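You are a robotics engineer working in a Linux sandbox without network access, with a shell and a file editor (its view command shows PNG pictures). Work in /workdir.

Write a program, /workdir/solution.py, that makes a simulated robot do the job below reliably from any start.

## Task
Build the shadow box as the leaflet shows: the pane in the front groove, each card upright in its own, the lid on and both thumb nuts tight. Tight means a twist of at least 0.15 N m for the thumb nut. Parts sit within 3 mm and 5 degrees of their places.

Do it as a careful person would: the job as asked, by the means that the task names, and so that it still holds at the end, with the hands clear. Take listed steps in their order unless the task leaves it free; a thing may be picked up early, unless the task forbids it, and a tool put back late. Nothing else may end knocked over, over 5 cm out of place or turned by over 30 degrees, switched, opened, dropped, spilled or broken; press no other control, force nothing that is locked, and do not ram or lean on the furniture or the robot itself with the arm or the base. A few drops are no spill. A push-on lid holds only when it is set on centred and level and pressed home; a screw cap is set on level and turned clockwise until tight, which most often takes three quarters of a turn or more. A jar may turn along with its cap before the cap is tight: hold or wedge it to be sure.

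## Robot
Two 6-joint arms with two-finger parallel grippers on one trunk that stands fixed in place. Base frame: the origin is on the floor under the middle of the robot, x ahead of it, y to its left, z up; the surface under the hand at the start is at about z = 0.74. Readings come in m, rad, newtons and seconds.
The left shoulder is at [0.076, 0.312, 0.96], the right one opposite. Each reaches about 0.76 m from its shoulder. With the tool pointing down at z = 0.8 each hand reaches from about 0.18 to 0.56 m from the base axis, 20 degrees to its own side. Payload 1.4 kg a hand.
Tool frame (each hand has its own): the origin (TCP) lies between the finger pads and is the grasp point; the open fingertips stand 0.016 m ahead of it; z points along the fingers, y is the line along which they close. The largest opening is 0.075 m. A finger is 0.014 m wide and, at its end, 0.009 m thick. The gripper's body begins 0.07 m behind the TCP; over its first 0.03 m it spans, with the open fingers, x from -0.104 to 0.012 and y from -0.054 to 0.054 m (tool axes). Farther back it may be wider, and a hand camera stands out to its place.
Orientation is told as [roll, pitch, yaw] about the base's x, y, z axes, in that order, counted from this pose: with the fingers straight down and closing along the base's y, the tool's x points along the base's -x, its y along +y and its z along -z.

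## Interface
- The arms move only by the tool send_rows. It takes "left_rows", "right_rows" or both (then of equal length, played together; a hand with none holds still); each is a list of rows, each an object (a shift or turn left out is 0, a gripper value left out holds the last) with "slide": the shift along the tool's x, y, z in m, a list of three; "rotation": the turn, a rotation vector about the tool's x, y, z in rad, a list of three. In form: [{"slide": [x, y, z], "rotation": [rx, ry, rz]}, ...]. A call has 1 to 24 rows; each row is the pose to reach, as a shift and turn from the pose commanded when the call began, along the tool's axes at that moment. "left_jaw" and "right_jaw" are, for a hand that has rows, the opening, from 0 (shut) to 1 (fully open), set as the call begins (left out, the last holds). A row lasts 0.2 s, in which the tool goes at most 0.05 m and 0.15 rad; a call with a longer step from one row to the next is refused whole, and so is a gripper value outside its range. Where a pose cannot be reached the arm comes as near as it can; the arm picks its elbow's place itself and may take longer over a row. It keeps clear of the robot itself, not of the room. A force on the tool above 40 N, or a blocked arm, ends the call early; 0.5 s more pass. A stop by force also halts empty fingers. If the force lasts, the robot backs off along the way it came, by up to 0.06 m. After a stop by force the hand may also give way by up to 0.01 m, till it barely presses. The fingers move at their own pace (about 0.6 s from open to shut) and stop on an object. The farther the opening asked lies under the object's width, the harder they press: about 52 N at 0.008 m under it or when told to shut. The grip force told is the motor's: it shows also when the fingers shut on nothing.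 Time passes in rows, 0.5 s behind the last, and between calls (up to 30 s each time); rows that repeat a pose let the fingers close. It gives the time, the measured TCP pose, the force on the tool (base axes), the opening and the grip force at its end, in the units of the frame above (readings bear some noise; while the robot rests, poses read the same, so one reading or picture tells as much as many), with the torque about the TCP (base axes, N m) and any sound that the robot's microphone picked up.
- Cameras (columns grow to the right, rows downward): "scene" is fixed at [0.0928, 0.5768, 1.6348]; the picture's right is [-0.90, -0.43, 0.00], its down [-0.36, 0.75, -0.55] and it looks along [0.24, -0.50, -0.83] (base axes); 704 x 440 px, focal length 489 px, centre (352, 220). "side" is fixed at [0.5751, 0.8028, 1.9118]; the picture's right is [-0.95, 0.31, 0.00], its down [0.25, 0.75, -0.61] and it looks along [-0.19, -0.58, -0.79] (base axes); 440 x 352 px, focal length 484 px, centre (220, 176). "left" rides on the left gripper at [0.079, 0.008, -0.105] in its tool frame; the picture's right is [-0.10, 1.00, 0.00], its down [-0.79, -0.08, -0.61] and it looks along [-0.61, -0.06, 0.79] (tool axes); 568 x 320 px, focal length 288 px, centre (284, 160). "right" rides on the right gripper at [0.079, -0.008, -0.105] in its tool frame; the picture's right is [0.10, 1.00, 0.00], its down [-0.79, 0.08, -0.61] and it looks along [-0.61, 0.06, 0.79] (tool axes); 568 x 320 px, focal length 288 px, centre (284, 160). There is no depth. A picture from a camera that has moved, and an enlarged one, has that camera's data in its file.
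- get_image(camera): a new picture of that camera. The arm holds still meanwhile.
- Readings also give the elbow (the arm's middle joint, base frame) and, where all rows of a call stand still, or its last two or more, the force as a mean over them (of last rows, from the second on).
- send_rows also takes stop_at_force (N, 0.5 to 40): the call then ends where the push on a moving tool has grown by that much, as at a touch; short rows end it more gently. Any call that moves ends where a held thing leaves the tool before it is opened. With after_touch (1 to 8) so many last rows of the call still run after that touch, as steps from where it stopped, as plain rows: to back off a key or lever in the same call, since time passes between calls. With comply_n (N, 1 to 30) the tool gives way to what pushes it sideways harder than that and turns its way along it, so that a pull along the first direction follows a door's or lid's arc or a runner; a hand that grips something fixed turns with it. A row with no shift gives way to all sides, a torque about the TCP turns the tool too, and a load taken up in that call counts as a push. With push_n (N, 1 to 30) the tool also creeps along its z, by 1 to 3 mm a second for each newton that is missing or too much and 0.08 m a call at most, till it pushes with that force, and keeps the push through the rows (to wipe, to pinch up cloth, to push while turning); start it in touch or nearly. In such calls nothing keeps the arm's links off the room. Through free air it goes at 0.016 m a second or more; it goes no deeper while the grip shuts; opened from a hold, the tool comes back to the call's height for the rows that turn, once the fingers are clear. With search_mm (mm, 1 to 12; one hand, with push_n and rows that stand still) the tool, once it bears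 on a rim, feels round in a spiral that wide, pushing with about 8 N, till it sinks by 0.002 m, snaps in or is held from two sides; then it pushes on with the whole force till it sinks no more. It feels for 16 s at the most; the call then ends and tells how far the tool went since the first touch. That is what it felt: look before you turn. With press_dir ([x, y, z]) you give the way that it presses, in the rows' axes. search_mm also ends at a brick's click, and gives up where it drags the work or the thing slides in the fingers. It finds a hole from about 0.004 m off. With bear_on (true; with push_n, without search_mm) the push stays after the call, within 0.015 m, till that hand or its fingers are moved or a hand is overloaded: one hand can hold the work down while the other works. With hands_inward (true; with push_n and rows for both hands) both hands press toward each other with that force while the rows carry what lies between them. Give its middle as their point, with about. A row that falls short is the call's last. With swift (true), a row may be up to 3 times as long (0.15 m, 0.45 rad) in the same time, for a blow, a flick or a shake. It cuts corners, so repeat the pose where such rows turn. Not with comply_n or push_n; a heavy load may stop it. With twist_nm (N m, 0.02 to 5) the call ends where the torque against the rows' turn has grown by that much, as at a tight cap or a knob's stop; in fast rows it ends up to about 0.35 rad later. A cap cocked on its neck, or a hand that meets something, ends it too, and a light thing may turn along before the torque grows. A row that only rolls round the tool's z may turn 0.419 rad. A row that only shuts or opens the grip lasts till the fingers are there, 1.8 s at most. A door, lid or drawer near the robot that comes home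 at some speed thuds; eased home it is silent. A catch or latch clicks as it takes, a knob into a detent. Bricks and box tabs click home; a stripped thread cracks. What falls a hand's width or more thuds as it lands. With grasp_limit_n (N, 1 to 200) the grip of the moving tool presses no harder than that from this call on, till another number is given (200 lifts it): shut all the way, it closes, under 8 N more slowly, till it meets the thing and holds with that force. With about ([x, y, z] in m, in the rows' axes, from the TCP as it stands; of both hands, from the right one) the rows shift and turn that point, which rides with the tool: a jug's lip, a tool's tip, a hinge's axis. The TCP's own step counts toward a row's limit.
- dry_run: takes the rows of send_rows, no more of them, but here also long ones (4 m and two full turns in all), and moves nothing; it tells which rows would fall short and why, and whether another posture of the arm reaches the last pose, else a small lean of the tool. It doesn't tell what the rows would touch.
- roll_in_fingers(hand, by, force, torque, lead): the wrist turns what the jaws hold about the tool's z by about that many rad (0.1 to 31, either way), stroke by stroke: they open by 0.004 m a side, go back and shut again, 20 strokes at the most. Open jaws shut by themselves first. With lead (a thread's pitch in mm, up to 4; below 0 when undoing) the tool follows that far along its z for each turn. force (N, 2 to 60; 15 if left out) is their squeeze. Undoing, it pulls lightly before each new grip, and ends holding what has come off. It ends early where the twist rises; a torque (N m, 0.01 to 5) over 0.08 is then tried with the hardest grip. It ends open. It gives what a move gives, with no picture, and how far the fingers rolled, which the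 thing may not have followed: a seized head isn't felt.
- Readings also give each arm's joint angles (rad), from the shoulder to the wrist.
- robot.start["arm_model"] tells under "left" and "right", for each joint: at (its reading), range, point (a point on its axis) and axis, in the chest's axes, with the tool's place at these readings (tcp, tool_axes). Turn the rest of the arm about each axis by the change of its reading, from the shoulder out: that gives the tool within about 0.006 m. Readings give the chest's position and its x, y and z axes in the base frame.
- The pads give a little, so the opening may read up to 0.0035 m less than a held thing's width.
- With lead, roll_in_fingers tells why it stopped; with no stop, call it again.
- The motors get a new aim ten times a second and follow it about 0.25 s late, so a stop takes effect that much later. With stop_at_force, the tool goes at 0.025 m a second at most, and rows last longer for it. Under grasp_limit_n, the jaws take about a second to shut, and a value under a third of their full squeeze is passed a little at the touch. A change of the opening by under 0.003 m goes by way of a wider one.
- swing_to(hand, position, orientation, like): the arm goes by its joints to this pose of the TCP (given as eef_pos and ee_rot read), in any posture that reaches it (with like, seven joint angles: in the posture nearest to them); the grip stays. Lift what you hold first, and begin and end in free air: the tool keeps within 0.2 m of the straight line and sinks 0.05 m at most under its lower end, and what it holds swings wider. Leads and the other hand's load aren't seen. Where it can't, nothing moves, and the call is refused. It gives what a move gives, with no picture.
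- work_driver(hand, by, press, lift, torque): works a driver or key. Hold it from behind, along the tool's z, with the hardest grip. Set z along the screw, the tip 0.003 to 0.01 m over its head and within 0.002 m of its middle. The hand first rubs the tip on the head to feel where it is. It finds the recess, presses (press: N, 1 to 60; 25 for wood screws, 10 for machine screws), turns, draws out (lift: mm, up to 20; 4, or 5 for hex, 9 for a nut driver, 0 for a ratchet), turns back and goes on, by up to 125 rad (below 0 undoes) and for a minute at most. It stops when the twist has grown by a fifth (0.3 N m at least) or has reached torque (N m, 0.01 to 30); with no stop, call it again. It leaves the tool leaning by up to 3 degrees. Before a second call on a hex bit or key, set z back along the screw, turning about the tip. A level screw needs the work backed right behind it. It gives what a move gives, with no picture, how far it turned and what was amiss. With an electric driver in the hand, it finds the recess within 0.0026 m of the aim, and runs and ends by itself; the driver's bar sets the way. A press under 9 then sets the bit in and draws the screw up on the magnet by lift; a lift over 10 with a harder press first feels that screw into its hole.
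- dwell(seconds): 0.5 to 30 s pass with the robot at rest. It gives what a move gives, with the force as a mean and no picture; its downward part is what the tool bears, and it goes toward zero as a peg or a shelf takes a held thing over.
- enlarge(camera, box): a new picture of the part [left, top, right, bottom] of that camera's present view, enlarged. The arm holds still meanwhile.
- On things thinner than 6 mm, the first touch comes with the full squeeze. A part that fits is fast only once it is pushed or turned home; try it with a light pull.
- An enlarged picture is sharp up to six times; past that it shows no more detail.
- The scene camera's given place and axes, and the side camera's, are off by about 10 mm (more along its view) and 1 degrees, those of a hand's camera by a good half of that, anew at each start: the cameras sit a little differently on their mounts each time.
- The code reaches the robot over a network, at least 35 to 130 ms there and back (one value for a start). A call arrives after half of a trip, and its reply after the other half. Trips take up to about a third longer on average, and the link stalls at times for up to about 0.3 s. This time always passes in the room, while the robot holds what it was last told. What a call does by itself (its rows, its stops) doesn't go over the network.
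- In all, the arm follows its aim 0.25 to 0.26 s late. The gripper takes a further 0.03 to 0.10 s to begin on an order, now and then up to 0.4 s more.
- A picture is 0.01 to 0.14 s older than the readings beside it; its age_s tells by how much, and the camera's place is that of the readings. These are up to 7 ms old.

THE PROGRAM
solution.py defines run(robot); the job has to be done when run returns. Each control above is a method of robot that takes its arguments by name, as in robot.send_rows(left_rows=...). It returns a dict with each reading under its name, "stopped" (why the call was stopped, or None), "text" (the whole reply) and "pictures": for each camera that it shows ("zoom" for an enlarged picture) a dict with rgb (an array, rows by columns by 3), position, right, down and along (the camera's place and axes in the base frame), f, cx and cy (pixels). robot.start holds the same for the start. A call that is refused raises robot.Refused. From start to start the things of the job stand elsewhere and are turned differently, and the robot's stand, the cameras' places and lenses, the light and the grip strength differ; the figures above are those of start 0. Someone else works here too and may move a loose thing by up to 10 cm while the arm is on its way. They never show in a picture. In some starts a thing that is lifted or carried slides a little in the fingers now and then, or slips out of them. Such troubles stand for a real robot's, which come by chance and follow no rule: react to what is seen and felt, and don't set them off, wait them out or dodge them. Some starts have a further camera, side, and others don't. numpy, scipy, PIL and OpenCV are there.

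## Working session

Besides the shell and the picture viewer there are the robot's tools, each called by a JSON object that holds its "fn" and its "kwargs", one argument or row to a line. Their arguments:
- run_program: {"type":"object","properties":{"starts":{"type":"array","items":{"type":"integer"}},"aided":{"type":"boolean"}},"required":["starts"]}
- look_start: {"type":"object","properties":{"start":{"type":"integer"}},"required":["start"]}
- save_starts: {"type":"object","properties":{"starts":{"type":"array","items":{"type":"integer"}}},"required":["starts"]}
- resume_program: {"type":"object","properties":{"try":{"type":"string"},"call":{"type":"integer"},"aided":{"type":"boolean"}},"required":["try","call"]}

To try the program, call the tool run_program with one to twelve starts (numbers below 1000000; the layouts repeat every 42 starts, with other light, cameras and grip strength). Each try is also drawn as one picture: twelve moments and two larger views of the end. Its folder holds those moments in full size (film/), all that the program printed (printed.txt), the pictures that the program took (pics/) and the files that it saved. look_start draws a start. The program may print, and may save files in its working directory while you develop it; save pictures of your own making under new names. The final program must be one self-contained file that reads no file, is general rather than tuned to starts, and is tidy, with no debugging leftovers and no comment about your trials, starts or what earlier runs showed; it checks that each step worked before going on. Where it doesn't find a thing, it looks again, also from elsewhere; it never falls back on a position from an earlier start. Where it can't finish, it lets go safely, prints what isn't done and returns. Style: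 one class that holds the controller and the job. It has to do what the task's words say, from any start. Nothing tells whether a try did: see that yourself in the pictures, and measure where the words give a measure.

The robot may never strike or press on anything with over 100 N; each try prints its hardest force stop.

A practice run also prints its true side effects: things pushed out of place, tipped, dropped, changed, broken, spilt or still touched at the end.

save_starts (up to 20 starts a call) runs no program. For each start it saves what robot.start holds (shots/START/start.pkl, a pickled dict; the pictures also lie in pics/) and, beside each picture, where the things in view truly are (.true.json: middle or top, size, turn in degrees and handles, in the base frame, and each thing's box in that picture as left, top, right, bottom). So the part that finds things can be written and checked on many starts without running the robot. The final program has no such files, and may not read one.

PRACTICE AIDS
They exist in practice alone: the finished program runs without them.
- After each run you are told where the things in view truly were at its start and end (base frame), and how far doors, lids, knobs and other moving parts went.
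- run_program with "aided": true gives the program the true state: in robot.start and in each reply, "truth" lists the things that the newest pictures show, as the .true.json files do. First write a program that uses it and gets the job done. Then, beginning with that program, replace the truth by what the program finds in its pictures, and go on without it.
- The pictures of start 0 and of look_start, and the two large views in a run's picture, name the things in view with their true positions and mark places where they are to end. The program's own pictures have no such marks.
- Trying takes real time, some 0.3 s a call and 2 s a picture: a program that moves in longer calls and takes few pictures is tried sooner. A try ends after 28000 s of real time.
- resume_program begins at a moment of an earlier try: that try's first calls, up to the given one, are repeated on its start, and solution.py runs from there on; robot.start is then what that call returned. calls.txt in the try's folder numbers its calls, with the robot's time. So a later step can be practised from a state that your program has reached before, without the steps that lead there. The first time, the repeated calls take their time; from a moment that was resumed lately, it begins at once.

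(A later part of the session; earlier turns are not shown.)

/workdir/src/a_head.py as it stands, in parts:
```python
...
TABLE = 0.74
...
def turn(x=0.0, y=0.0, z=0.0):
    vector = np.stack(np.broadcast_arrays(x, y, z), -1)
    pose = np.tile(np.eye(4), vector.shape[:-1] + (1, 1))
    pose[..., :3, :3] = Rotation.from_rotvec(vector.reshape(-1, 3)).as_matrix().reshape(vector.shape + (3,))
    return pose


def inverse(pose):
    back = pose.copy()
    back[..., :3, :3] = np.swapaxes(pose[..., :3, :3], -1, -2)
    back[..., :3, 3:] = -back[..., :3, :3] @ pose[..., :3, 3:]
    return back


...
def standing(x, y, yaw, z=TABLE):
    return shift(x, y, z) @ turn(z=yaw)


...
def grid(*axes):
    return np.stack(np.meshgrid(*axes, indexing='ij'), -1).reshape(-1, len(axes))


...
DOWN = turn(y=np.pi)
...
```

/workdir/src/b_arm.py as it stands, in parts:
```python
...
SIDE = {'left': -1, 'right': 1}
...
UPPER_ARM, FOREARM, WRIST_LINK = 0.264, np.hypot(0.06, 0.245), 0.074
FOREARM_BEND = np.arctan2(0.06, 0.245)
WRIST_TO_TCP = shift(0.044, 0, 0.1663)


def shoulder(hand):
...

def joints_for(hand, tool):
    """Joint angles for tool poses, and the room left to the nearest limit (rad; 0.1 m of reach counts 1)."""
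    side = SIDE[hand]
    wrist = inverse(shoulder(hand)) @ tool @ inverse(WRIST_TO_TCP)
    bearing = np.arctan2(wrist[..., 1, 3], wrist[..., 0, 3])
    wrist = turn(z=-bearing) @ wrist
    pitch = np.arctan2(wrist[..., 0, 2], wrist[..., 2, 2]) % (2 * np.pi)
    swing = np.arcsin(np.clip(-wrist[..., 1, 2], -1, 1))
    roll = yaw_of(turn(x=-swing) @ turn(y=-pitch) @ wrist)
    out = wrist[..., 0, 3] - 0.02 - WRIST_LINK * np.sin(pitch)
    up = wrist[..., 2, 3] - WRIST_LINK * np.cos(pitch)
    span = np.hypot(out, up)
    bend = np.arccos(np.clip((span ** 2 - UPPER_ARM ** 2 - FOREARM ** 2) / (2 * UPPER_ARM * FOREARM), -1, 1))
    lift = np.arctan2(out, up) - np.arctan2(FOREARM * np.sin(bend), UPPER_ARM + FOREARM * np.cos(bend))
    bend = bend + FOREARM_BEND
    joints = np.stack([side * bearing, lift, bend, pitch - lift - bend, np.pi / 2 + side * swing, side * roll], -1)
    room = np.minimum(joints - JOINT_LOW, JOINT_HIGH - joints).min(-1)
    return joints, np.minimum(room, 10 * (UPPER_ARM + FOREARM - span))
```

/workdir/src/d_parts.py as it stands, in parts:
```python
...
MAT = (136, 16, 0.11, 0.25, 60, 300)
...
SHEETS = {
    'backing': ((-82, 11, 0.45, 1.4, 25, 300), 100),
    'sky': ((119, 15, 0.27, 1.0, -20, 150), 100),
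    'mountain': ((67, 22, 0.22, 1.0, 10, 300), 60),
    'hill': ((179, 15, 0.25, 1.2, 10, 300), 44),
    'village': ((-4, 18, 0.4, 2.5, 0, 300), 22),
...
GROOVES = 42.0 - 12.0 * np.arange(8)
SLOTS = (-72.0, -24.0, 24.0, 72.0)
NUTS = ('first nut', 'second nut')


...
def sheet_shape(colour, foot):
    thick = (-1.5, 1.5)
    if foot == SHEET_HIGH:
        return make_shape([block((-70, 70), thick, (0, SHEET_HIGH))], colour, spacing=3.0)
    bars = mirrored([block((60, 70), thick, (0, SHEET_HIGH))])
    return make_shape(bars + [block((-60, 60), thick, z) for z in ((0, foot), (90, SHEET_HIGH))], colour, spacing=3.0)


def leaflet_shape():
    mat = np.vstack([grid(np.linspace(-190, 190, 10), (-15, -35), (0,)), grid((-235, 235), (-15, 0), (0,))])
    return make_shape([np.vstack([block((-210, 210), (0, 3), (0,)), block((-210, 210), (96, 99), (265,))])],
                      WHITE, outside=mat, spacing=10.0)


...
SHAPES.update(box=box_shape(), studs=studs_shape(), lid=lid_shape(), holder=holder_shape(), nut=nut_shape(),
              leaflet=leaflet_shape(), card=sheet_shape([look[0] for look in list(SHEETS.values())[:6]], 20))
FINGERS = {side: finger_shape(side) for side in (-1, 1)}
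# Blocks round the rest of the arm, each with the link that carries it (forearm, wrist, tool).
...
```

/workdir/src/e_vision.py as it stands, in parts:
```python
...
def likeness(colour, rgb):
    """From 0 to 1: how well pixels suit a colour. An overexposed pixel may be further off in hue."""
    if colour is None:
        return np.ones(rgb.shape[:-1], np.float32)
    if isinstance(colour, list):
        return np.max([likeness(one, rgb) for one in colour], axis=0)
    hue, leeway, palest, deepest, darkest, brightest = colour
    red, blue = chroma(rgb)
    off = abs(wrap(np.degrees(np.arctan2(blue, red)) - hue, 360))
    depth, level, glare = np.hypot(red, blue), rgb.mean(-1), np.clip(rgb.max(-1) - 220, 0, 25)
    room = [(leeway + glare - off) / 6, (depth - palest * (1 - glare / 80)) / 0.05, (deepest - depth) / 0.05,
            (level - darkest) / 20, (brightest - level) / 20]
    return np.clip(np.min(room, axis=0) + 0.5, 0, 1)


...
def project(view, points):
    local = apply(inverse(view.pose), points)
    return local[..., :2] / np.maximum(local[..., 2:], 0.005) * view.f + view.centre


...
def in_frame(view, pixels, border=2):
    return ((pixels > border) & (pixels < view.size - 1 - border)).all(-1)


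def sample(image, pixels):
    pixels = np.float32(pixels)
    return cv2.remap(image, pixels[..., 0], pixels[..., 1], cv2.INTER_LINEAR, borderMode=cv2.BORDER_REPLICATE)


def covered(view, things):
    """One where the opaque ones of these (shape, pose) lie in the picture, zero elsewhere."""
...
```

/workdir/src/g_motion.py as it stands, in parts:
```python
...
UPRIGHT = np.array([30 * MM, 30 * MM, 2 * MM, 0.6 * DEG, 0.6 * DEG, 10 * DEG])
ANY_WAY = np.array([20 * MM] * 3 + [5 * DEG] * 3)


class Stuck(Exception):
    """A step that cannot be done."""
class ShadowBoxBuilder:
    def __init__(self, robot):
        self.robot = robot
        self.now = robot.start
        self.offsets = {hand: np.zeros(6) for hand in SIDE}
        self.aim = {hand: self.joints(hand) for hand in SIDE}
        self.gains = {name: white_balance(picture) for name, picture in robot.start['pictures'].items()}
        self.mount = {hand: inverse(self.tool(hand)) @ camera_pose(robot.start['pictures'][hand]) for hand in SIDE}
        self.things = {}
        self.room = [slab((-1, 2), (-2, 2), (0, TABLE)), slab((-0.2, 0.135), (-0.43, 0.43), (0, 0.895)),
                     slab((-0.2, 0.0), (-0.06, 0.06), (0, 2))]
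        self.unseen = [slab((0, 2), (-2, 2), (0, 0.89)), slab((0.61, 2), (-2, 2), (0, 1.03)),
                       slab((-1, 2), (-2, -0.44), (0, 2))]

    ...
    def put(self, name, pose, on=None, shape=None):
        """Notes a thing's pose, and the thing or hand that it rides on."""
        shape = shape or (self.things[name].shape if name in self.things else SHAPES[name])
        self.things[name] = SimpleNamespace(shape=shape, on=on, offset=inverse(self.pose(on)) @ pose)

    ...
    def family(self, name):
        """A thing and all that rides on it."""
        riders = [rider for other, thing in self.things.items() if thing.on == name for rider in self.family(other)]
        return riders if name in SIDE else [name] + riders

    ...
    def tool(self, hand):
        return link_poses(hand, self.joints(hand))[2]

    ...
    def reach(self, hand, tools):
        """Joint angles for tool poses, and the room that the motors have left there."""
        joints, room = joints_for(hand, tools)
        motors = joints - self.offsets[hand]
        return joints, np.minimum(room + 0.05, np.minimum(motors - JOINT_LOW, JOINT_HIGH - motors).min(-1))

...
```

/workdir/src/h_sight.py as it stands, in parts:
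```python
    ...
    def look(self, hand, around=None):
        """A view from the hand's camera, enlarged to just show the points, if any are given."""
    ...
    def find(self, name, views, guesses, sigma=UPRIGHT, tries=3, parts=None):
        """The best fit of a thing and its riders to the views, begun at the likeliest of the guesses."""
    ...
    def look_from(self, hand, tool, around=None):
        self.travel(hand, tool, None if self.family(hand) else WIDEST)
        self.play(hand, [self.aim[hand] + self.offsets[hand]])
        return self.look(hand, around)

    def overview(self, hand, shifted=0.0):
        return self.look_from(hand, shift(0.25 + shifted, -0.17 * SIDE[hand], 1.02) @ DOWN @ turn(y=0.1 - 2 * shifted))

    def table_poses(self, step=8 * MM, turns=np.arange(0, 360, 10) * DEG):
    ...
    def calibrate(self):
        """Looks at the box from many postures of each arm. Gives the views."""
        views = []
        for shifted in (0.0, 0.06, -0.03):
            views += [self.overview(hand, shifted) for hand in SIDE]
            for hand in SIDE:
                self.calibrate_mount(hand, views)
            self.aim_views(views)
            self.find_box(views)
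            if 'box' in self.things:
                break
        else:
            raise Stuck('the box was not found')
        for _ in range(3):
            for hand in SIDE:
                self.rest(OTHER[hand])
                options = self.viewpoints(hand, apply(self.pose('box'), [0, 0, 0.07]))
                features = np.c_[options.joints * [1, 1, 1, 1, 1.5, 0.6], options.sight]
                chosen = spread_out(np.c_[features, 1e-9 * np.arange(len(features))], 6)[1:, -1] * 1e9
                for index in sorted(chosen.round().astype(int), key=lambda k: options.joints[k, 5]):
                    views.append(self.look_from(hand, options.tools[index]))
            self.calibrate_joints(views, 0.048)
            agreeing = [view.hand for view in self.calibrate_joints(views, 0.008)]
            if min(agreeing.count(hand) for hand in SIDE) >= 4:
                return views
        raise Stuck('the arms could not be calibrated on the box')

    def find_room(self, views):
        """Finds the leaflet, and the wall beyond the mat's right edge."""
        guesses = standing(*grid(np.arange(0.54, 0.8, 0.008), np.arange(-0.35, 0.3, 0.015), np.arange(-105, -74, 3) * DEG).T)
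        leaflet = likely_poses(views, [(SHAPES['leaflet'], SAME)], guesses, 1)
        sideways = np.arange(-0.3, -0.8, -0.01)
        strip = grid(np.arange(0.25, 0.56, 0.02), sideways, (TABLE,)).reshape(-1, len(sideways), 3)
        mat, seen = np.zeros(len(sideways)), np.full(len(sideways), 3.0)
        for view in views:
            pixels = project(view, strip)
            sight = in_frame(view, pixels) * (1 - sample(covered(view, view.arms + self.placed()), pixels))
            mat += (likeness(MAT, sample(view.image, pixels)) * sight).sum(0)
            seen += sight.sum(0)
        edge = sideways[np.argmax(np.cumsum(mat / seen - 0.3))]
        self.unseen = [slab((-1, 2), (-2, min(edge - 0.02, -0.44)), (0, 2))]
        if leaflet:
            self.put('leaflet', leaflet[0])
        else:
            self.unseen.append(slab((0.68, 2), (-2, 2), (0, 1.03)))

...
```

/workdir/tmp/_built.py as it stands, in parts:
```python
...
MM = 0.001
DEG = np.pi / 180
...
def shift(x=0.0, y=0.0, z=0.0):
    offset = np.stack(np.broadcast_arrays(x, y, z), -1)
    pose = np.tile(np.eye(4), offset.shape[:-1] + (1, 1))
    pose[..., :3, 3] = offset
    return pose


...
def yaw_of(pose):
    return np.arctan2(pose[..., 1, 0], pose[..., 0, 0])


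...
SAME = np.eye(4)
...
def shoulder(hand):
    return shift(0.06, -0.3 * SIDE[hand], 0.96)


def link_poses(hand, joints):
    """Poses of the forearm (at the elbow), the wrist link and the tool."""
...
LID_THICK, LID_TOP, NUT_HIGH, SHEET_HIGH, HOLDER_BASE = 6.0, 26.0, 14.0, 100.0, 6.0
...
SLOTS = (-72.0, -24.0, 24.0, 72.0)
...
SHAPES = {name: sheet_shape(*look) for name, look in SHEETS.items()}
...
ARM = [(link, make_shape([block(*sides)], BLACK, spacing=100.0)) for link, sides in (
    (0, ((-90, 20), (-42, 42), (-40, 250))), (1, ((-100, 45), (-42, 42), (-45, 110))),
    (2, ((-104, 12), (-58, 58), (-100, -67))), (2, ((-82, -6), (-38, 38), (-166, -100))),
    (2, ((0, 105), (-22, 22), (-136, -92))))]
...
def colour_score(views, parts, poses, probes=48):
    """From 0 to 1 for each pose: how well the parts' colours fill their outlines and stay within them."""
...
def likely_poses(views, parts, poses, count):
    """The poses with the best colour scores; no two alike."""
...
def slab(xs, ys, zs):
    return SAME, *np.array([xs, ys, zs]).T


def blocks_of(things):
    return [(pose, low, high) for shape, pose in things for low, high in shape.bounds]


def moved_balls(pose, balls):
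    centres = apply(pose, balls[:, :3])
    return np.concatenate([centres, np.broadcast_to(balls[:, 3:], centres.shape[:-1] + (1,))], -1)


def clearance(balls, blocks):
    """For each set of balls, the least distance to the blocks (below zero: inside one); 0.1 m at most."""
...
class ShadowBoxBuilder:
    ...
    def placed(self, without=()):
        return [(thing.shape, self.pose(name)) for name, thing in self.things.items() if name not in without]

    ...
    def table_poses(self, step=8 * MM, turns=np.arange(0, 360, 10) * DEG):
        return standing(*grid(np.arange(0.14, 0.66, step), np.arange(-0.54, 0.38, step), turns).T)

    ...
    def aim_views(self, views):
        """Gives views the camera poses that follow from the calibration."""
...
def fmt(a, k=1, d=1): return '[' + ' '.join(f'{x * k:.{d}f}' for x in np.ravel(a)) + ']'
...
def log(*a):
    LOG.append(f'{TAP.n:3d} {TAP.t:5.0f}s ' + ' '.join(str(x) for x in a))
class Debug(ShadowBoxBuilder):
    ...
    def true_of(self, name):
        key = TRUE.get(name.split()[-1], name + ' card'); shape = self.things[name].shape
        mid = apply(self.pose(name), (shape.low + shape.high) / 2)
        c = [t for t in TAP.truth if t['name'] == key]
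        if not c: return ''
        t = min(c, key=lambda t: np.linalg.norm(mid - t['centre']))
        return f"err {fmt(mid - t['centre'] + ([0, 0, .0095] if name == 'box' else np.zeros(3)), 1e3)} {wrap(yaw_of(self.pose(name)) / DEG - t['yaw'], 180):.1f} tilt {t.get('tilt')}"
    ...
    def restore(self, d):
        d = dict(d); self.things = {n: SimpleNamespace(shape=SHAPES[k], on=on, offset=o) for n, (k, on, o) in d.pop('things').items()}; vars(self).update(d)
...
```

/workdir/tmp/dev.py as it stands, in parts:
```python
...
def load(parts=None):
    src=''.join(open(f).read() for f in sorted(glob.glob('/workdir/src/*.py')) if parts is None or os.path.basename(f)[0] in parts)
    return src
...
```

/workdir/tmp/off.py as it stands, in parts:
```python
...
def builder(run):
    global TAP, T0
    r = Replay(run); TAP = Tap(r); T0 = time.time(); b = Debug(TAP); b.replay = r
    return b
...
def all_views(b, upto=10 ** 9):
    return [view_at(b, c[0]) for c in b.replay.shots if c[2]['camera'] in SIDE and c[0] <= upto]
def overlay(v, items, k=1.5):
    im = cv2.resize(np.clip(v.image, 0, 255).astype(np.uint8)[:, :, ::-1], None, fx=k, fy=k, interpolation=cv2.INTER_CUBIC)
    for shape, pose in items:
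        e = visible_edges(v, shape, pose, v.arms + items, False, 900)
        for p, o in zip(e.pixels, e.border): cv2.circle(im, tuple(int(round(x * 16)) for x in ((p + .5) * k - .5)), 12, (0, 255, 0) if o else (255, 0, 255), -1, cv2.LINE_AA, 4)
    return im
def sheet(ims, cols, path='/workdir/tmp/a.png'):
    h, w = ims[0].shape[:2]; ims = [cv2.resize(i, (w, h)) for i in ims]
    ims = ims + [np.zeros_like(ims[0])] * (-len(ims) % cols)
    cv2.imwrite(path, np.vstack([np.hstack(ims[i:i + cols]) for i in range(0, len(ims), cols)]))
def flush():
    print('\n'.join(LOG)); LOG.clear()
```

View /workdir/tmp/a.png

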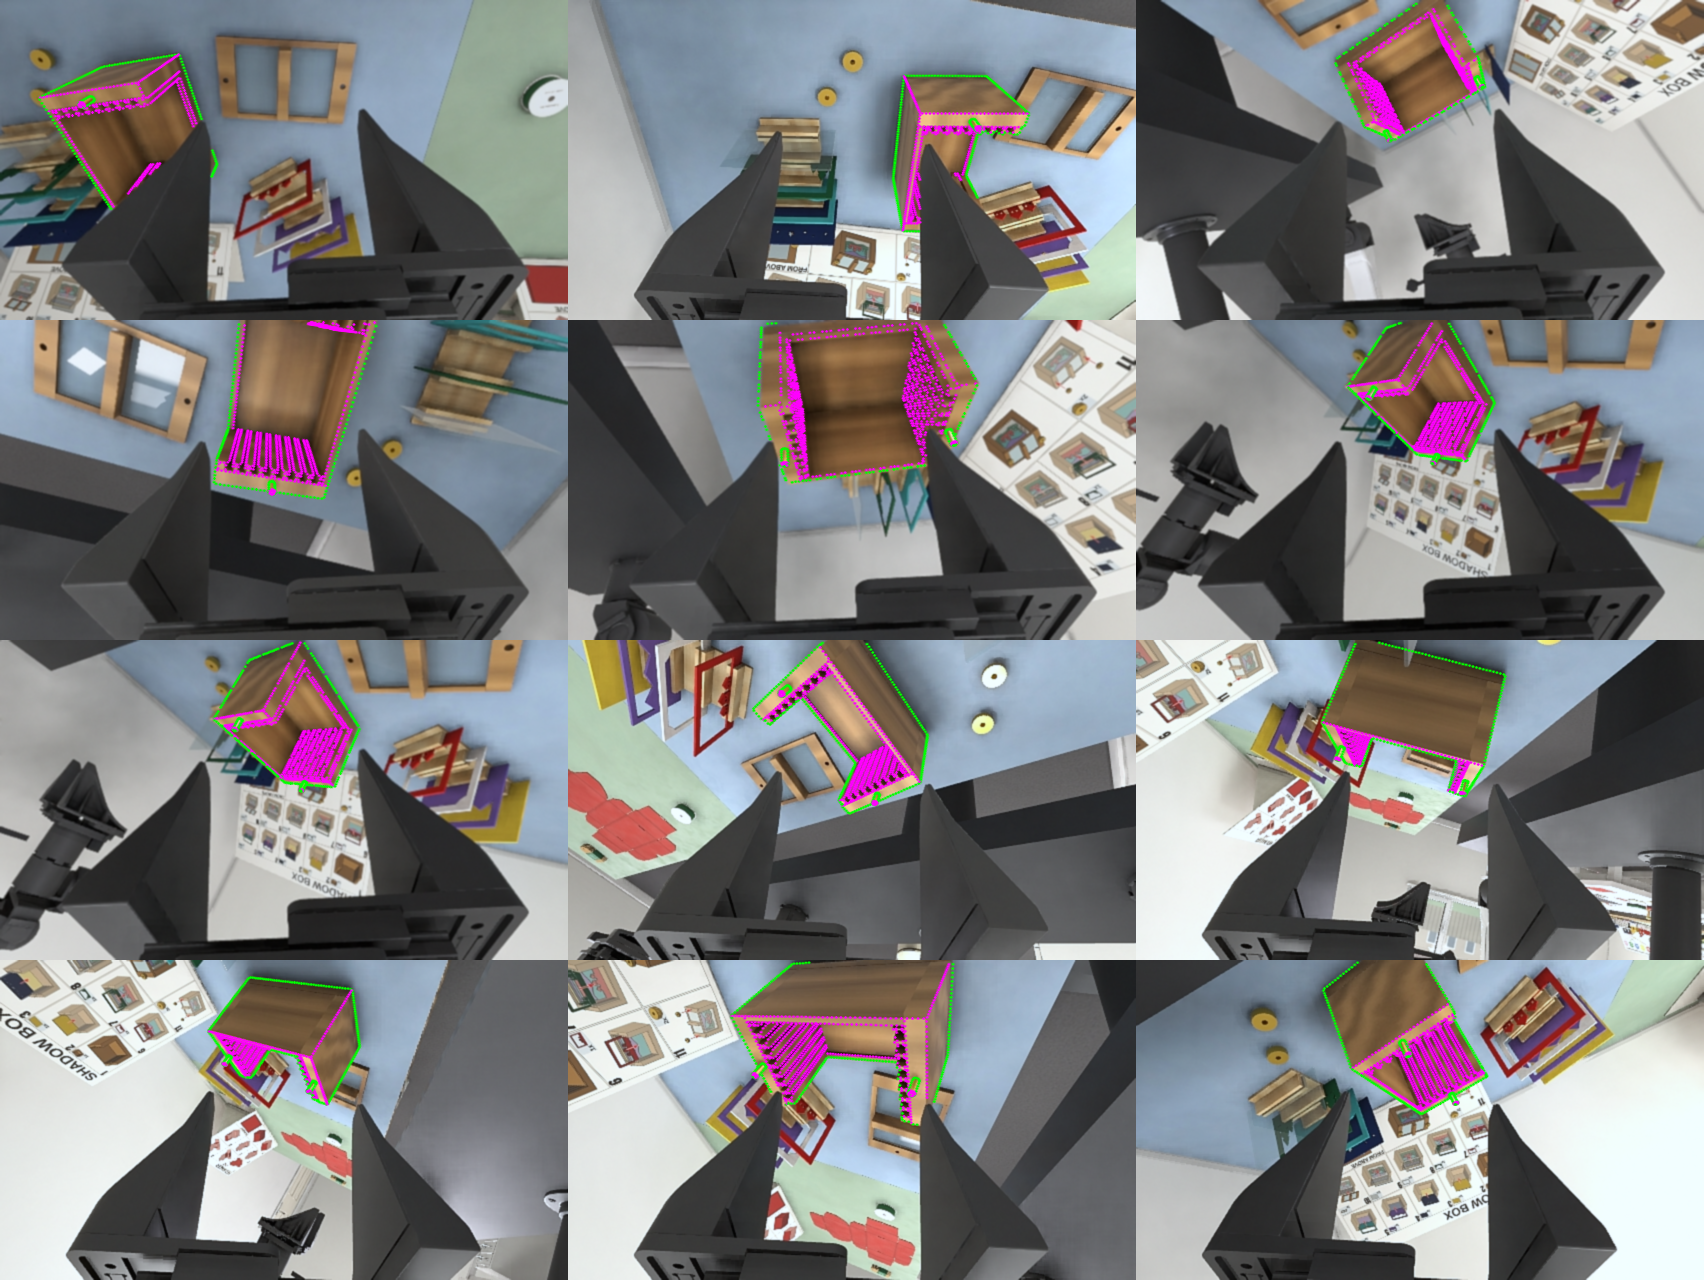

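```bash
cd /workdir && cat >> tmp/off.py <<'EOF'
def calibrated(s, run=None):
    b = builder(run or f'/workdir/runs/009_start{s}'); views = all_views(b)[:12]
    b.restore(pickle.load(open(f'/workdir/tmp/cal{s}.pkl', 'rb'))); b.aim_views(views)
    TAP.truth = [t for c in b.replay.shots for t in c[3].get('truth', [])]
    return b, views
EOF
cat > tmp/o2.py <<'EOF'
exec(open('/workdir/tmp/off.py').read())
os.chdir('/tmp')
ims=[]
for s in (2,6,9,19):
    b, views = calibrated(s)
    slots = shift(0, np.array(SLOTS) * MM, HOLDER_BASE * MM)
    parts = [(SHAPES['holder'], SAME)] + [(SHAPES['card'], slot) for slot in slots]
    guesses = b.table_poses(9 * MM, np.arange(-180, 0, 9) * DEG)
    for v in views: v.blockers = v.arms + b.placed()
    t=time.process_time()
    best = likely_poses(views[:2], parts, guesses, 6)
    print(s, time.process_time()-t, {(tuple(np.round(t['centre'][:2],3)), t['yaw']) for t in TAP.truth if t['name']=='card holder'})
    for p in best: print(fmt(p[:2,3],1,3), round(yaw_of(p)/DEG), colour_score(views[:2], parts, p[None]), colour_score(views, parts, p[None]))
    ims += [overlay(v, [(sh, best[0]@o) for sh,o in parts]) for v in views[:2]]
sheet(ims,2)
EOF
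python tmp/o2.py
```

```text
2 2.1715175859999998 {((np.float64(0.528), np.float64(-0.325)), -81.0), ((np.float64(0.528), np.float64(0.062)), -79.0)}
[0.599 -0.324] -90 [0.3954] [0.3314]
[0.572 -0.315] -81 [0.3884] [0.3627]
[0.599 -0.351] -81 [0.3761] [0.285]
[0.608 -0.315] -54 [0.3756] [0.3362]
[0.644 -0.333] -81 [0.3733] [0.3009]
[0.554 -0.324] -90 [0.3656] [0.3234]
6 1.8543738030000014 {((np.float64(0.473), np.float64(-0.24)), -82.0), ((np.float64(0.541), np.float64(0.177)), -55.0)}
[0.545 -0.243] -90 [0.4169] [0.2487]
[0.545 -0.225] -63 [0.3969] [0.2204]
[0.590 -0.234] -81 [0.3964] [0.2233]
[0.554 -0.261] -99 [0.3899] [0.2494]
[0.563 -0.243] -63 [0.3889] [0.2197]
[0.572 -0.261] -63 [0.3883] [0.2174]
9 2.155262103000002 {((np.float64(0.502), np.float64(-0.321)), -113.0), ((np.float64(0.523), np.float64(0.098)), -62.0)}
[0.536 -0.351] -117 [0.3965] [0.3902]
[0.554 -0.369] -126 [0.3915] [0.3644]
[0.518 -0.342] -126 [0.3845] [0.3532]
[0.572 -0.360] -108 [0.3811] [0.358]
[0.572 -0.360] -18 [0.3746] [0.3397]
[0.500 -0.333] -108 [0.3644] [0.3546]
19 1.7442119129999973 {((np.float64(0.514), np.float64(-0.255)), -99.0), ((np.float64(0.527), np.float64(0.136)), -97.0)}
[0.590 -0.261] -99 [0.4648] [0.3485]
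[0.590 -0.270] -9 [0.4572] [0.333]
[0.635 -0.279] -90 [0.4491] [0.3178]
[0.626 -0.270] -9 [0.4455] [0.3158]
[0.608 -0.252] -90 [0.4438] [0.3338]
[0.554 -0.252] -99 [0.4434] [0.3507]
```

View /workdir/tmp/a.png

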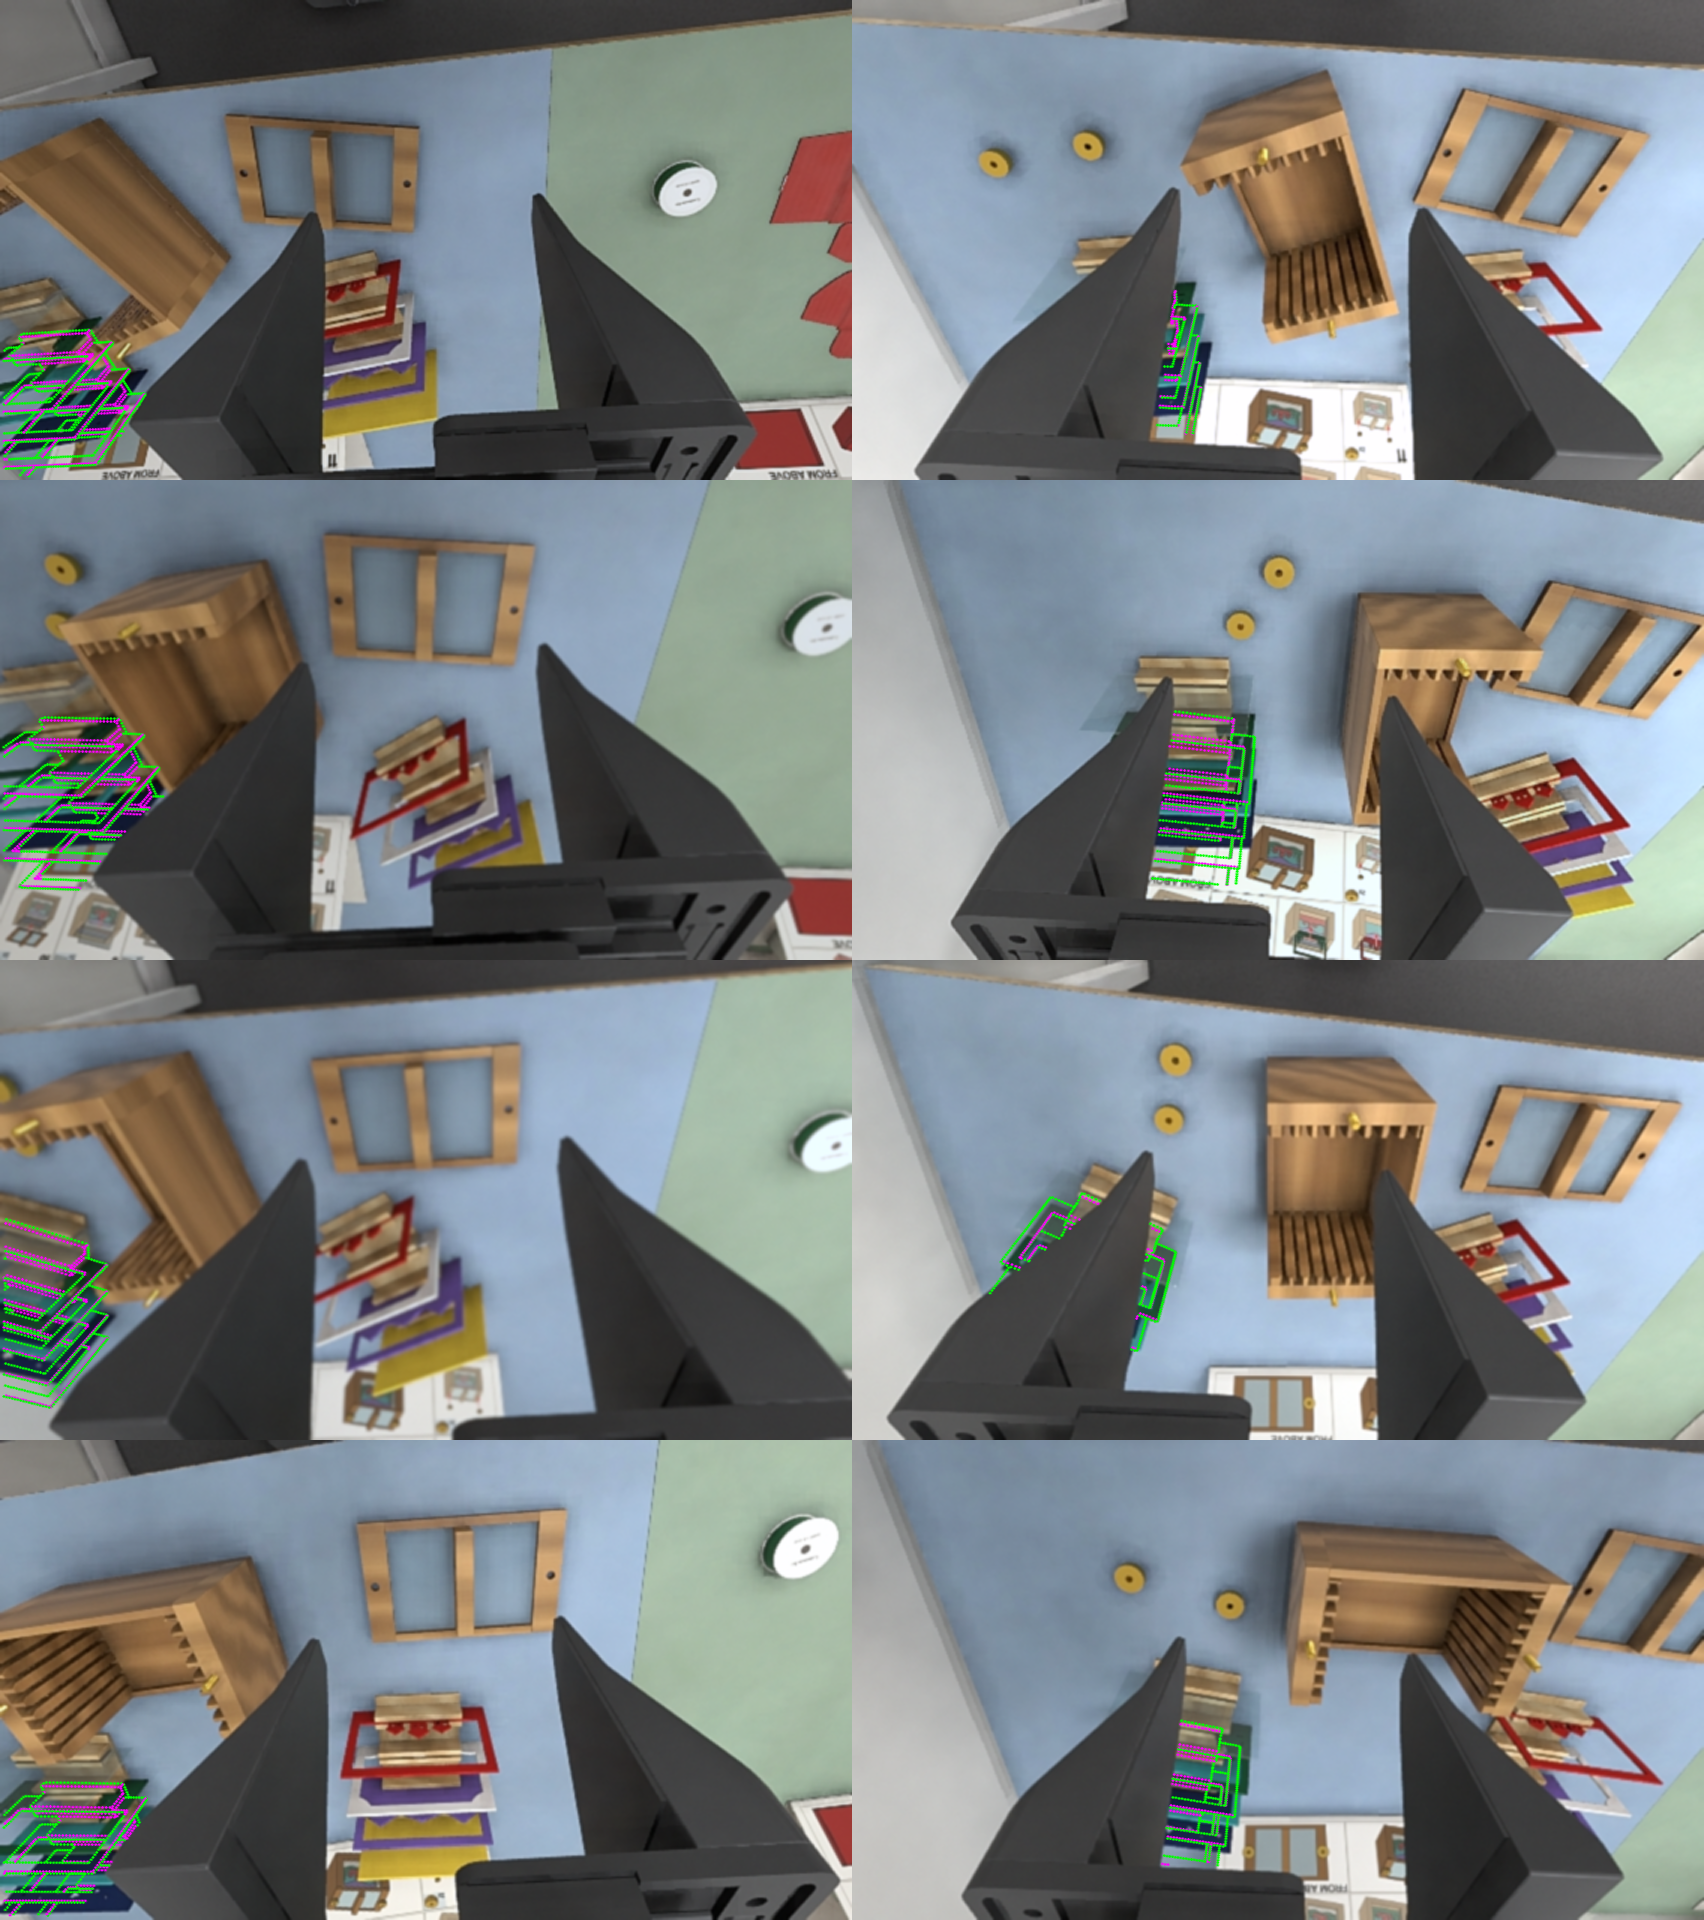

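```bash
cd /workdir && cat > tmp/o3.py <<'EOF'
exec(open('/workdir/tmp/off.py').read())
for s,n in ((6,17),(2,33)):
    b = builder(f'/workdir/runs/009_start{s}')
    c=[c for c in b.replay.calls if c[0]==n][0]
    h = 'left' if 'left_rows' in c[2] else 'right'
    print(c[3]['text'][:900])
    q=np.delete(c[3][h+'_joint angles'],2); print(h, q, c[3][h+'_eef_pos'], c[3][h+'_elbow'])
    T=link_poses(h,q)[2]; print(T); print('cam', (T@b.mount[h])[:3,3])
    for link,shape in ARM: 
        bl=moved_balls(link_poses(h,q)[link], shape.balls); print(link, [round(float(clearance(bl,[r])),3) for r in b.room], (np.linalg.norm(bl[:,:2]-shoulder(h)[:2,3],axis=1)-bl[:,3]).min())
EOF
python tmp/o3.py
```

```text
t: 25.4
left_eef_pos: [0.1877, 0.1789, 0.9893]
left_ee_rot: [-0.529, -0.508, -0.215]
left_ft_force: [0.1, -1.1, 0.2]
left_wrist_torque: [0.0, 0.02, 0.02]
left_grip_width: 0.075
left_finger_force: 0.0
left_joint angles: [0.274, -0.778, 0.0, 2.382, 1.0, 1.072, 0.059]
left_elbow: [-0.1008, 0.3433, 1.1448]
left hand out of reach, approached as far as the arm can: row 10 (row 10: the arm would meet the robot's body; short by 0.009 m and 0.07 rad)
right_eef_pos: [0.2487, -0.2899, 0.9992]
right_ee_rot: [0.003, 0.0, -0.005]
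right_ft_force: [0.5, -0.1, 0.3]
right_wrist_torque: [0.0, 0.01, -0.04]
right_grip_width: 0.0751
right_finger_force: 0.0
right_joint angles: [0.038, -0.147, 0.0, 1.885, 1.403, 1.567, 0.044]
right_elbow: [0.0434, -0.2996, 1.221]
left joints allow a turn about the tool's z of: [0.0, -1.745]
chest position: [0.0, -0.0002, 0.9599]
chest axes: [[1.0, 0.0, 0.0], [0.0, 1.0, 0.0], [0
left [ 0.274 -0.778  2.382  1.     1.072  0.059] [0.1877, 0.1789, 0.9893] [-0.1008, 0.3433, 1.1448]
[[-0.8534  0.4239  0.3035  0.1879]
 [ 0.1861  0.7915 -0.5822  0.179 ]
 [-0.487  -0.4404 -0.7543  0.9895]
 [ 0.      0.      0.      1.    ]]
cam [0.0923 0.261  1.0266]
0 [0.1, 0.1, 0.1] -0.03471718879748946
1 [0.1, 0.1, 0.1] 0.03545373843503275
2 [0.1, 0.1, 0.1] 0.1119381330402593
2 [0.1, 0.1, 0.1] 0.09773403493487734
2 [0.1, 0.1, 0.1] 0.023145877743694684
t: 43.0
left_eef_pos: [0.2491, 0.2904, 0.9999]
left_ee_rot: [0.003, -0.002, 0.007]
left_ft_force: [0.1, -0.1, 1.2]
left_wrist_torque: [0.0, -0.01, 0.03]
left_grip_width: 0.0749
left_finger_force: 0.1
left_joint angles: [0.042, -0.147, 0.0, 1.881, 1.405, 1.574, 0.049]
left_elbow: [0.0415, 0.3011, 1.2215]
right_eef_pos: [0.2031, -0.2577, 0.9603]
right_ee_rot: [0.093, -0.529, 0.487]
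right_ft_force: [0.5, 0.3, 0.3]
right_wrist_torque: [-0.05, -0.06, -0.01]
right_grip_width: 0.0751
right_finger_force: 0.1
right_joint angles: [0.068, -0.803, 0.0, 2.421, 1.068, 1.279, -0.375]
right_elbow: [-0.1078, -0.3118, 1.1407]
right hand out of reach, approached as far as the arm can: row 7 (row 7: the arm would meet the robot's body; short by 0.008 m and 0.087 rad)
right joints allow a turn about the tool's z of: [0.0, -1.222]
chest position: [0.0001, -0.0001, 0.96]
chest axes: [[1.0, 0.0, 0.0], [0.0, 1.0
right [ 0.068 -0.803  2.421  1.068  1.279 -0.375] [0.2031, -0.2577, 0.9603] [-0.1078, -0.3118, 1.1407]
[[-0.7636 -0.5062  0.4009  0.203 ]
 [-0.4036  0.8588  0.3156 -0.2578]
 [-0.504   0.0792 -0.86    0.9601]
 [ 0.      0.      0.      1.    ]]
cam [ 0.1043 -0.3287  1.0091]
0 [0.1, 0.1, 0.1] -0.03065766507163888
1 [0.1, 0.1, 0.1] 0.03161133481119451
2 [0.1, 0.1, 0.1] 0.08979342666290169
2 [0.1, 0.1, 0.1] 0.08567495429869772
2 [0.1, 0.099, 0.1] 0.021519748854063436
```

```bash
cd /workdir && python - <<'EOF'
import re
def sub(path, a, b, n=1):
    s = open(path).read(); assert a in s, (path, a); open(path, 'w').write(s.replace(a, b, n))
# faster inverse kinematics, and keep the camera off the arm's own column
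s = open('src/b_arm.py').read()
i = s.index('def joints_for')
s = s[:i] + '''def joints_for(hand, tool):
    """Joint angles for tool poses, and the room left to the nearest limit (rad; 0.1 m of reach counts 1)."""
    side, rows = SIDE[hand], np.moveaxis(tool[..., :3, :], -2, 0)
    x, y, z = (row @ inverse(WRIST_TO_TCP)[:, 3] - at for row, at in zip(rows, shoulder(hand)[:3, 3]))
    bearing = np.arctan2(y, x)
    cos, sin = np.cos(bearing)[..., None], np.sin(bearing)[..., None]
    outward, across = cos * rows[0] + sin * rows[1], cos * rows[1] - sin * rows[0]
    pitch = np.arctan2(outward[..., 2], rows[2][..., 2]) % (2 * np.pi)
    swing = np.arcsin(np.clip(-across[..., 2], -1, 1))
    roll = np.arctan2(across[..., 0], across[..., 1])
    out, up = np.hypot(x, y) - 0.02 - WRIST_LINK * np.sin(pitch), z - WRIST_LINK * np.cos(pitch)
    span = np.hypot(out, up)
    bend = np.arccos(np.clip((span ** 2 - UPPER_ARM ** 2 - FOREARM ** 2) / (2 * UPPER_ARM * FOREARM), -1, 1))
    lift = np.arctan2(out, up) - np.arctan2(FOREARM * np.sin(bend), UPPER_ARM + FOREARM * np.cos(bend))
    bend = bend + FOREARM_BEND
    joints = np.stack([side * bearing, lift, bend, pitch - lift - bend, np.pi / 2 + side * swing, side * roll], -1)
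    off_column = np.hypot(*(row @ CAMERA_POINT - at for row, at in zip(rows[:2], shoulder(hand)[:2, 3]))) - 0.075
    return joints, 10 * np.minimum(UPPER_ARM + FOREARM - span, off_column)


'''
s = s.replace('"""Joint angles for tool poses, and the room left to the nearest limit (rad; 0.1 m of reach counts 1)."""',
 '"""Joint angles for tool poses, and how far (0.1 m counts 1) the arm is from full stretch or its own column."""')
s = s.replace("WRIST_TO_TCP = shift(0.044, 0, 0.1663)\n", "WRIST_TO_TCP = shift(0.044, 0, 0.1663)\nCAMERA_POINT = np.array([0.079, 0, -0.105, 1])\n")
open('src/b_arm.py', 'w').write(s.lstrip('\n'))
s = open('src/a_head.py').read().rstrip('\n') + '\n\n\n'; open('src/a_head.py', 'w').write(s)
sub('src/d_parts.py', "NUTS = ('first nut', 'second nut')\n", """HOLDERS = {'village holder': ('village', 'snow', 'mountain', 'backing'), 'pane holder': ('pane', 'fir', 'hill', 'sky')}
NUTS = ('first nut', 'second nut')
""")
sub('src/d_parts.py', "SLOTS = (-72.0, -24.0, 24.0, 72.0)\n", "SLOTS = np.array([-72.0, -24.0, 24.0, 72.0])\nIN_SLOTS = shift(0, SLOTS * MM, HOLDER_BASE * MM)\n")
sub('src/d_parts.py', """,
              leaflet=leaflet_shape(), card=sheet_shape([look[0] for look in list(SHEETS.values())[:6]], 20))""", """,
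              leaflet=leaflet_shape())""")
sub('src/e_vision.py', """    if isinstance(colour, list):
        return np.max([likeness(one, rgb) for one in colour], axis=0)
""", "")
s = open('src/h_sight.py').read()
i, j = s.index('    def find_room'), len(s)
s = s[:i] + '''    def mat_edge(self, views, strips):
        """The index of the last of these rows of points that lies on the mat."""
        mat, seen = np.zeros(len(strips)), np.full(len(strips), 3.0)
        for view in views:
            pixels = project(view, strips)
            sight = in_frame(view, pixels) * (1 - sample(covered(view, view.arms + self.placed()), pixels))
            mat += (likeness(MAT, sample(view.image, pixels)) * sight).sum(1)
            seen += sight.sum(1)
        return np.argmax(np.cumsum(mat / seen - 0.25))

    def find_room(self, views):
        """Finds the table's near edge, the wall beyond the mat's right edge, and the leaflet."""
        xs, ys = np.arange(0.28, 0.05, -0.01), np.arange(-0.38, -0.8, -0.01)
        across = grid(xs, np.arange(-0.35, 0.25, 0.02), (TABLE,)).reshape(len(xs), -1, 3)
        lengthwise = grid(np.arange(0.25, 0.56, 0.02), ys, (TABLE,)).reshape(-1, len(ys), 3).swapaxes(0, 1)
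        self.table_edge = xs[self.mat_edge(views, across)]
        self.unseen = [slab((-1, 2), (-2, min(ys[self.mat_edge(views, lengthwise)] - 0.02, -0.44)), (0, 2))]
        guesses = grid(np.arange(0.54, 0.8, 0.008), np.arange(-0.35, 0.3, 0.015), np.arange(-105, -74, 3) * DEG)
        leaflet = likely_poses(views, [(SHAPES['leaflet'], SAME)], standing(*guesses.T), 1)
        if leaflet:
            self.put('leaflet', leaflet[0])
        else:
            self.unseen.append(slab((0.68, 2), (-2, 2), (0, 1.03)))

    def seek(self, name, views):
        """Seeks a loose thing all over the table, clear of those already found."""
        shape, sheets = SHAPES[name.split()[-1]], HOLDERS.get(name, ())
        parts = [(shape, SAME)] + [(SHAPES[sheet], slot) for sheet, slot in zip(sheets, IN_SLOTS)]
        if name in NUTS:
            guesses = self.table_poses(4 * MM, (0,))
        else:
            guesses = self.table_poses(turns=np.arange(0, 180 if name == 'lid' else 360, 9) * DEG)
        taken = blocks_of(self.placed(self.family(name)))
        guesses = guesses[clearance(moved_balls(guesses, np.array([[0, 0, 0.003, 0.004]])), taken) > 0]
        found = self.find(name, views, guesses, parts=parts)
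        if found.share < 0.3 or found.count < 15:
            return False
        self.put(name, found.pose, shape=shape)
        for sheet, slot in zip(sheets, IN_SLOTS):
            self.put(sheet, found.pose @ slot, name)
        return True

    def survey(self):
        """Calibrates the arms and finds everything."""
        views = self.calibrate()
        wide, missing = views[:2], [*HOLDERS, 'lid', *NUTS]
        for place in OVERVIEWS[1:]:
            wide += [self.overview(hand, place) for hand in SIDE]
            missing = [name for name in missing if not self.seek(name, wide[-4:])]
            if not missing:
                return self.find_room(views + wide[2:])
        raise Stuck('not found: ' + ', '.join(missing))
'''
s = s.replace('''    def overview(self, hand, shifted=0.0):
        return self.look_from(hand, shift(0.25 + shifted, -0.17 * SIDE[hand], 1.02) @ DOWN @ turn(y=0.1 - 2 * shifted))
''', '''    def overview(self, hand, place):
        x, y, lean = place
        return self.look_from(hand, shift(x, -y * SIDE[hand], 1.02) @ DOWN @ turn(y=lean * DEG))
''').replace('''        for shifted in (0.0, 0.06, -0.03):
            views += [self.overview(hand, shifted) for hand in SIDE]
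''', '''        for place in OVERVIEWS:
            views += [self.overview(hand, place) for hand in SIDE]
''')
open('src/h_sight.py', 'w').write(s)
sub('src/g_motion.py', "ANY_WAY = np.array([20 * MM] * 3 + [5 * DEG] * 3)\n", """ANY_WAY = np.array([20 * MM] * 3 + [5 * DEG] * 3)
# Where a hand looks over the table from: ahead, to its own side (m), and the fingers' lean backward (degrees).
OVERVIEWS = ((0.25, 0.17, 6), (0.44, 0.22, -12), (0.28, 0.26, 0), (0.36, 0.14, -5))
""")
sub('src/g_motion.py', "        self.things = {}\n", "        self.things, self.table_edge = {}, None\n")
EOF
cat > tmp/o4.py <<'EOF'
exec(open('/workdir/tmp/off.py').read())
os.chdir('/tmp')
b, views = calibrated(6)
rng=np.random.default_rng(0)
for h in SIDE:
    q=rng.uniform([-1,-.5,.5,0,.8,-2],[1,1,2,1.4,2.4,2],(1000,6)); T=link_poses(h,q)[2]
    print(abs(link_poses(h,joints_for(h,T)[0])[2]-T).max())
    for x,y,l in OVERVIEWS: print(b.reach(h, shift(x, -y * SIDE[h], 1.02) @ DOWN @ turn(y=l * DEG)))
T=np.tile(T,(200,1,1)); t=time.process_time(); b.reach(h,T); print(time.process_time()-t)
for s in (2,6,9,19):
    b, views = calibrated(s); wide = all_views(b); wide=wide[:2]+wide[12:14]
    for n in [*HOLDERS,'lid',*NUTS]:
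        ok=b.seek(n, wide); log(n, ok, b.true_of(n) if ok else '')
    b.find_room(views); log(b.table_edge, b.unseen[0][2][1], b.true_of('leaflet')); flush()
EOF
python tmp/o4.py
```

```text
1.3322676295501878e-15
(array([0.4777, 0.0734, 1.6136, 1.5476, 1.5227, 0.4754]), np.float64(-0.041520112610625715))
(array([0.2031, 0.4666, 1.0694, 1.4003, 1.6127, 0.1988]), np.float64(0.10578097705151213))
(array([ 0.1504, -0.0098,  1.6764,  1.4751,  1.5708,  0.1504]), np.float64(0.031019670457806292))
(array([0.4522, 0.3664, 1.2174, 1.4792, 1.6089, 0.4507]), np.float64(0.02689455927322304))
1.1102230246251565e-15
(array([0.4777, 0.0734, 1.6136, 1.5476, 1.5227, 0.4754]), np.float64(-0.040955261524608044))
(array([0.2031, 0.4666, 1.0694, 1.4003, 1.6127, 0.1988]), np.float64(0.1063458281375298))
(array([ 0.1504, -0.0098,  1.6764,  1.4751,  1.5708,  0.1504]), np.float64(0.03158452154382396))
(array([0.4522, 0.3664, 1.2174, 1.4792, 1.6089, 0.4507]), np.float64(0.02745941035924071))
0.4478365740000001
 50     0s   find village holder 4 share 0.37 n 1266  14.1s
 50     0s village holder True err [-4.1 4.9 -5.1] 0.0 tilt 0
 50     0s   find pane holder 4 share 0.37 n 1134  11.1s
 50     0s pane holder True err [1.5 5.0 -6.5] 0.7 tilt 0
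 50     0s   find lid 4 share 0.48 n 913  2.8s
 50     0s lid True err [-4.6 3.0 -0.4] 0.9 tilt 0
 50     0s   find first nut 4 share 0.43 n 38  1.3s
 50     0s first nut True err [4.9 -2.1 0.2] 19.8 tilt 0
 50     0s   find second nut 4 share 0.42 n 37  1.1s
 50     0s second nut True err [4.5 1.0 -0.6] 84.5 tilt 0
 50     0s 0.25 -0.6000000000000002 
 44     0s   find village holder 4 share 0.37 n 1871  14.8s
 44     0s village holder True err [5.5 -2.2 -3.0] 0.2 tilt 0
 44     0s   find pane holder 4 share 0.44 n 1785  11.3s
 44     0s pane holder True err [7.1 -2.7 -5.4] 0.2 tilt 0
 44     0s   find lid 4 share 0.51 n 756  2.4s
 44     0s lid True err [5.4 -3.1 1.6] 0.1 tilt 0
 44     0s   find first nut 4 share 0.47 n 52  1.2s
 44     0s first nut True err [6.0 -2.7 -0.6] -76.4 tilt 0
 44     0s   find second nut 4 share 0.45 n 50  1.0s
 44     0s second nut True err [5.0 -2.2 0.0] 68.6 tilt 0
 44     0s 0.20999999999999996 -0.5100000000000001 err [-49.8 -52.8 -0.5] 5.0 tilt 0
 44     0s   find village holder 4 share 0.35 n 1577  12.6s
 44     0s village holder True err [2.7 -8.5 -4.2] -0.3 tilt 0
 44     0s   find pane holder 4 share 0.42 n 1005  10.4s
 44     0s pane holder True err [0.1 -10.0 -3.4] -0.8 tilt 0
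 44     0s   find lid 4 share 0.46 n 821  2.3s
 44     0s lid True err [3.4 -5.0 0.8] -1.1 tilt 0
 44     0s   find first nut 4 share 0.39 n 40  1.0s
 44     0s first nut True err [-0.5 -7.6 0.3] 73.0 tilt 0
 44     0s   find second nut 4 share 0.47 n 30  1.1s
 44     0s second nut True err [-2.0 -5.4 -0.8] 69.2 tilt 0
 44     0s 0.25 -0.5100000000000001 
 48     0s   find village holder 4 share 0.43 n 2171  13.1s
 48     0s village holder True err [-4.1 14.2 -4.5] 1.8 tilt 0
 48     0s   find pane holder 4 share 0.40 n 1364  11.4s
 48     0s pane holder True err [8.2 11.3 -5.0] 1.9 tilt 0
 48     0s   find lid 4 share 0.50 n 612  2.4s
 48     0s lid True err [-10.3 7.8 -0.1] 1.8 tilt 0
 48     0s   find first nut 4 share 0.45 n 39  1.1s
 48     0s first nut True err [7.1 5.1 -0.0] -86.4 tilt 0
 48     0s   find second nut 4 share 0.39 n 34  0.9s
 48     0s second nut True err [2.4 7.9 -0.2] -47.7 tilt 0
 48     0s 0.19999999999999996 -0.4800000000000001 
```

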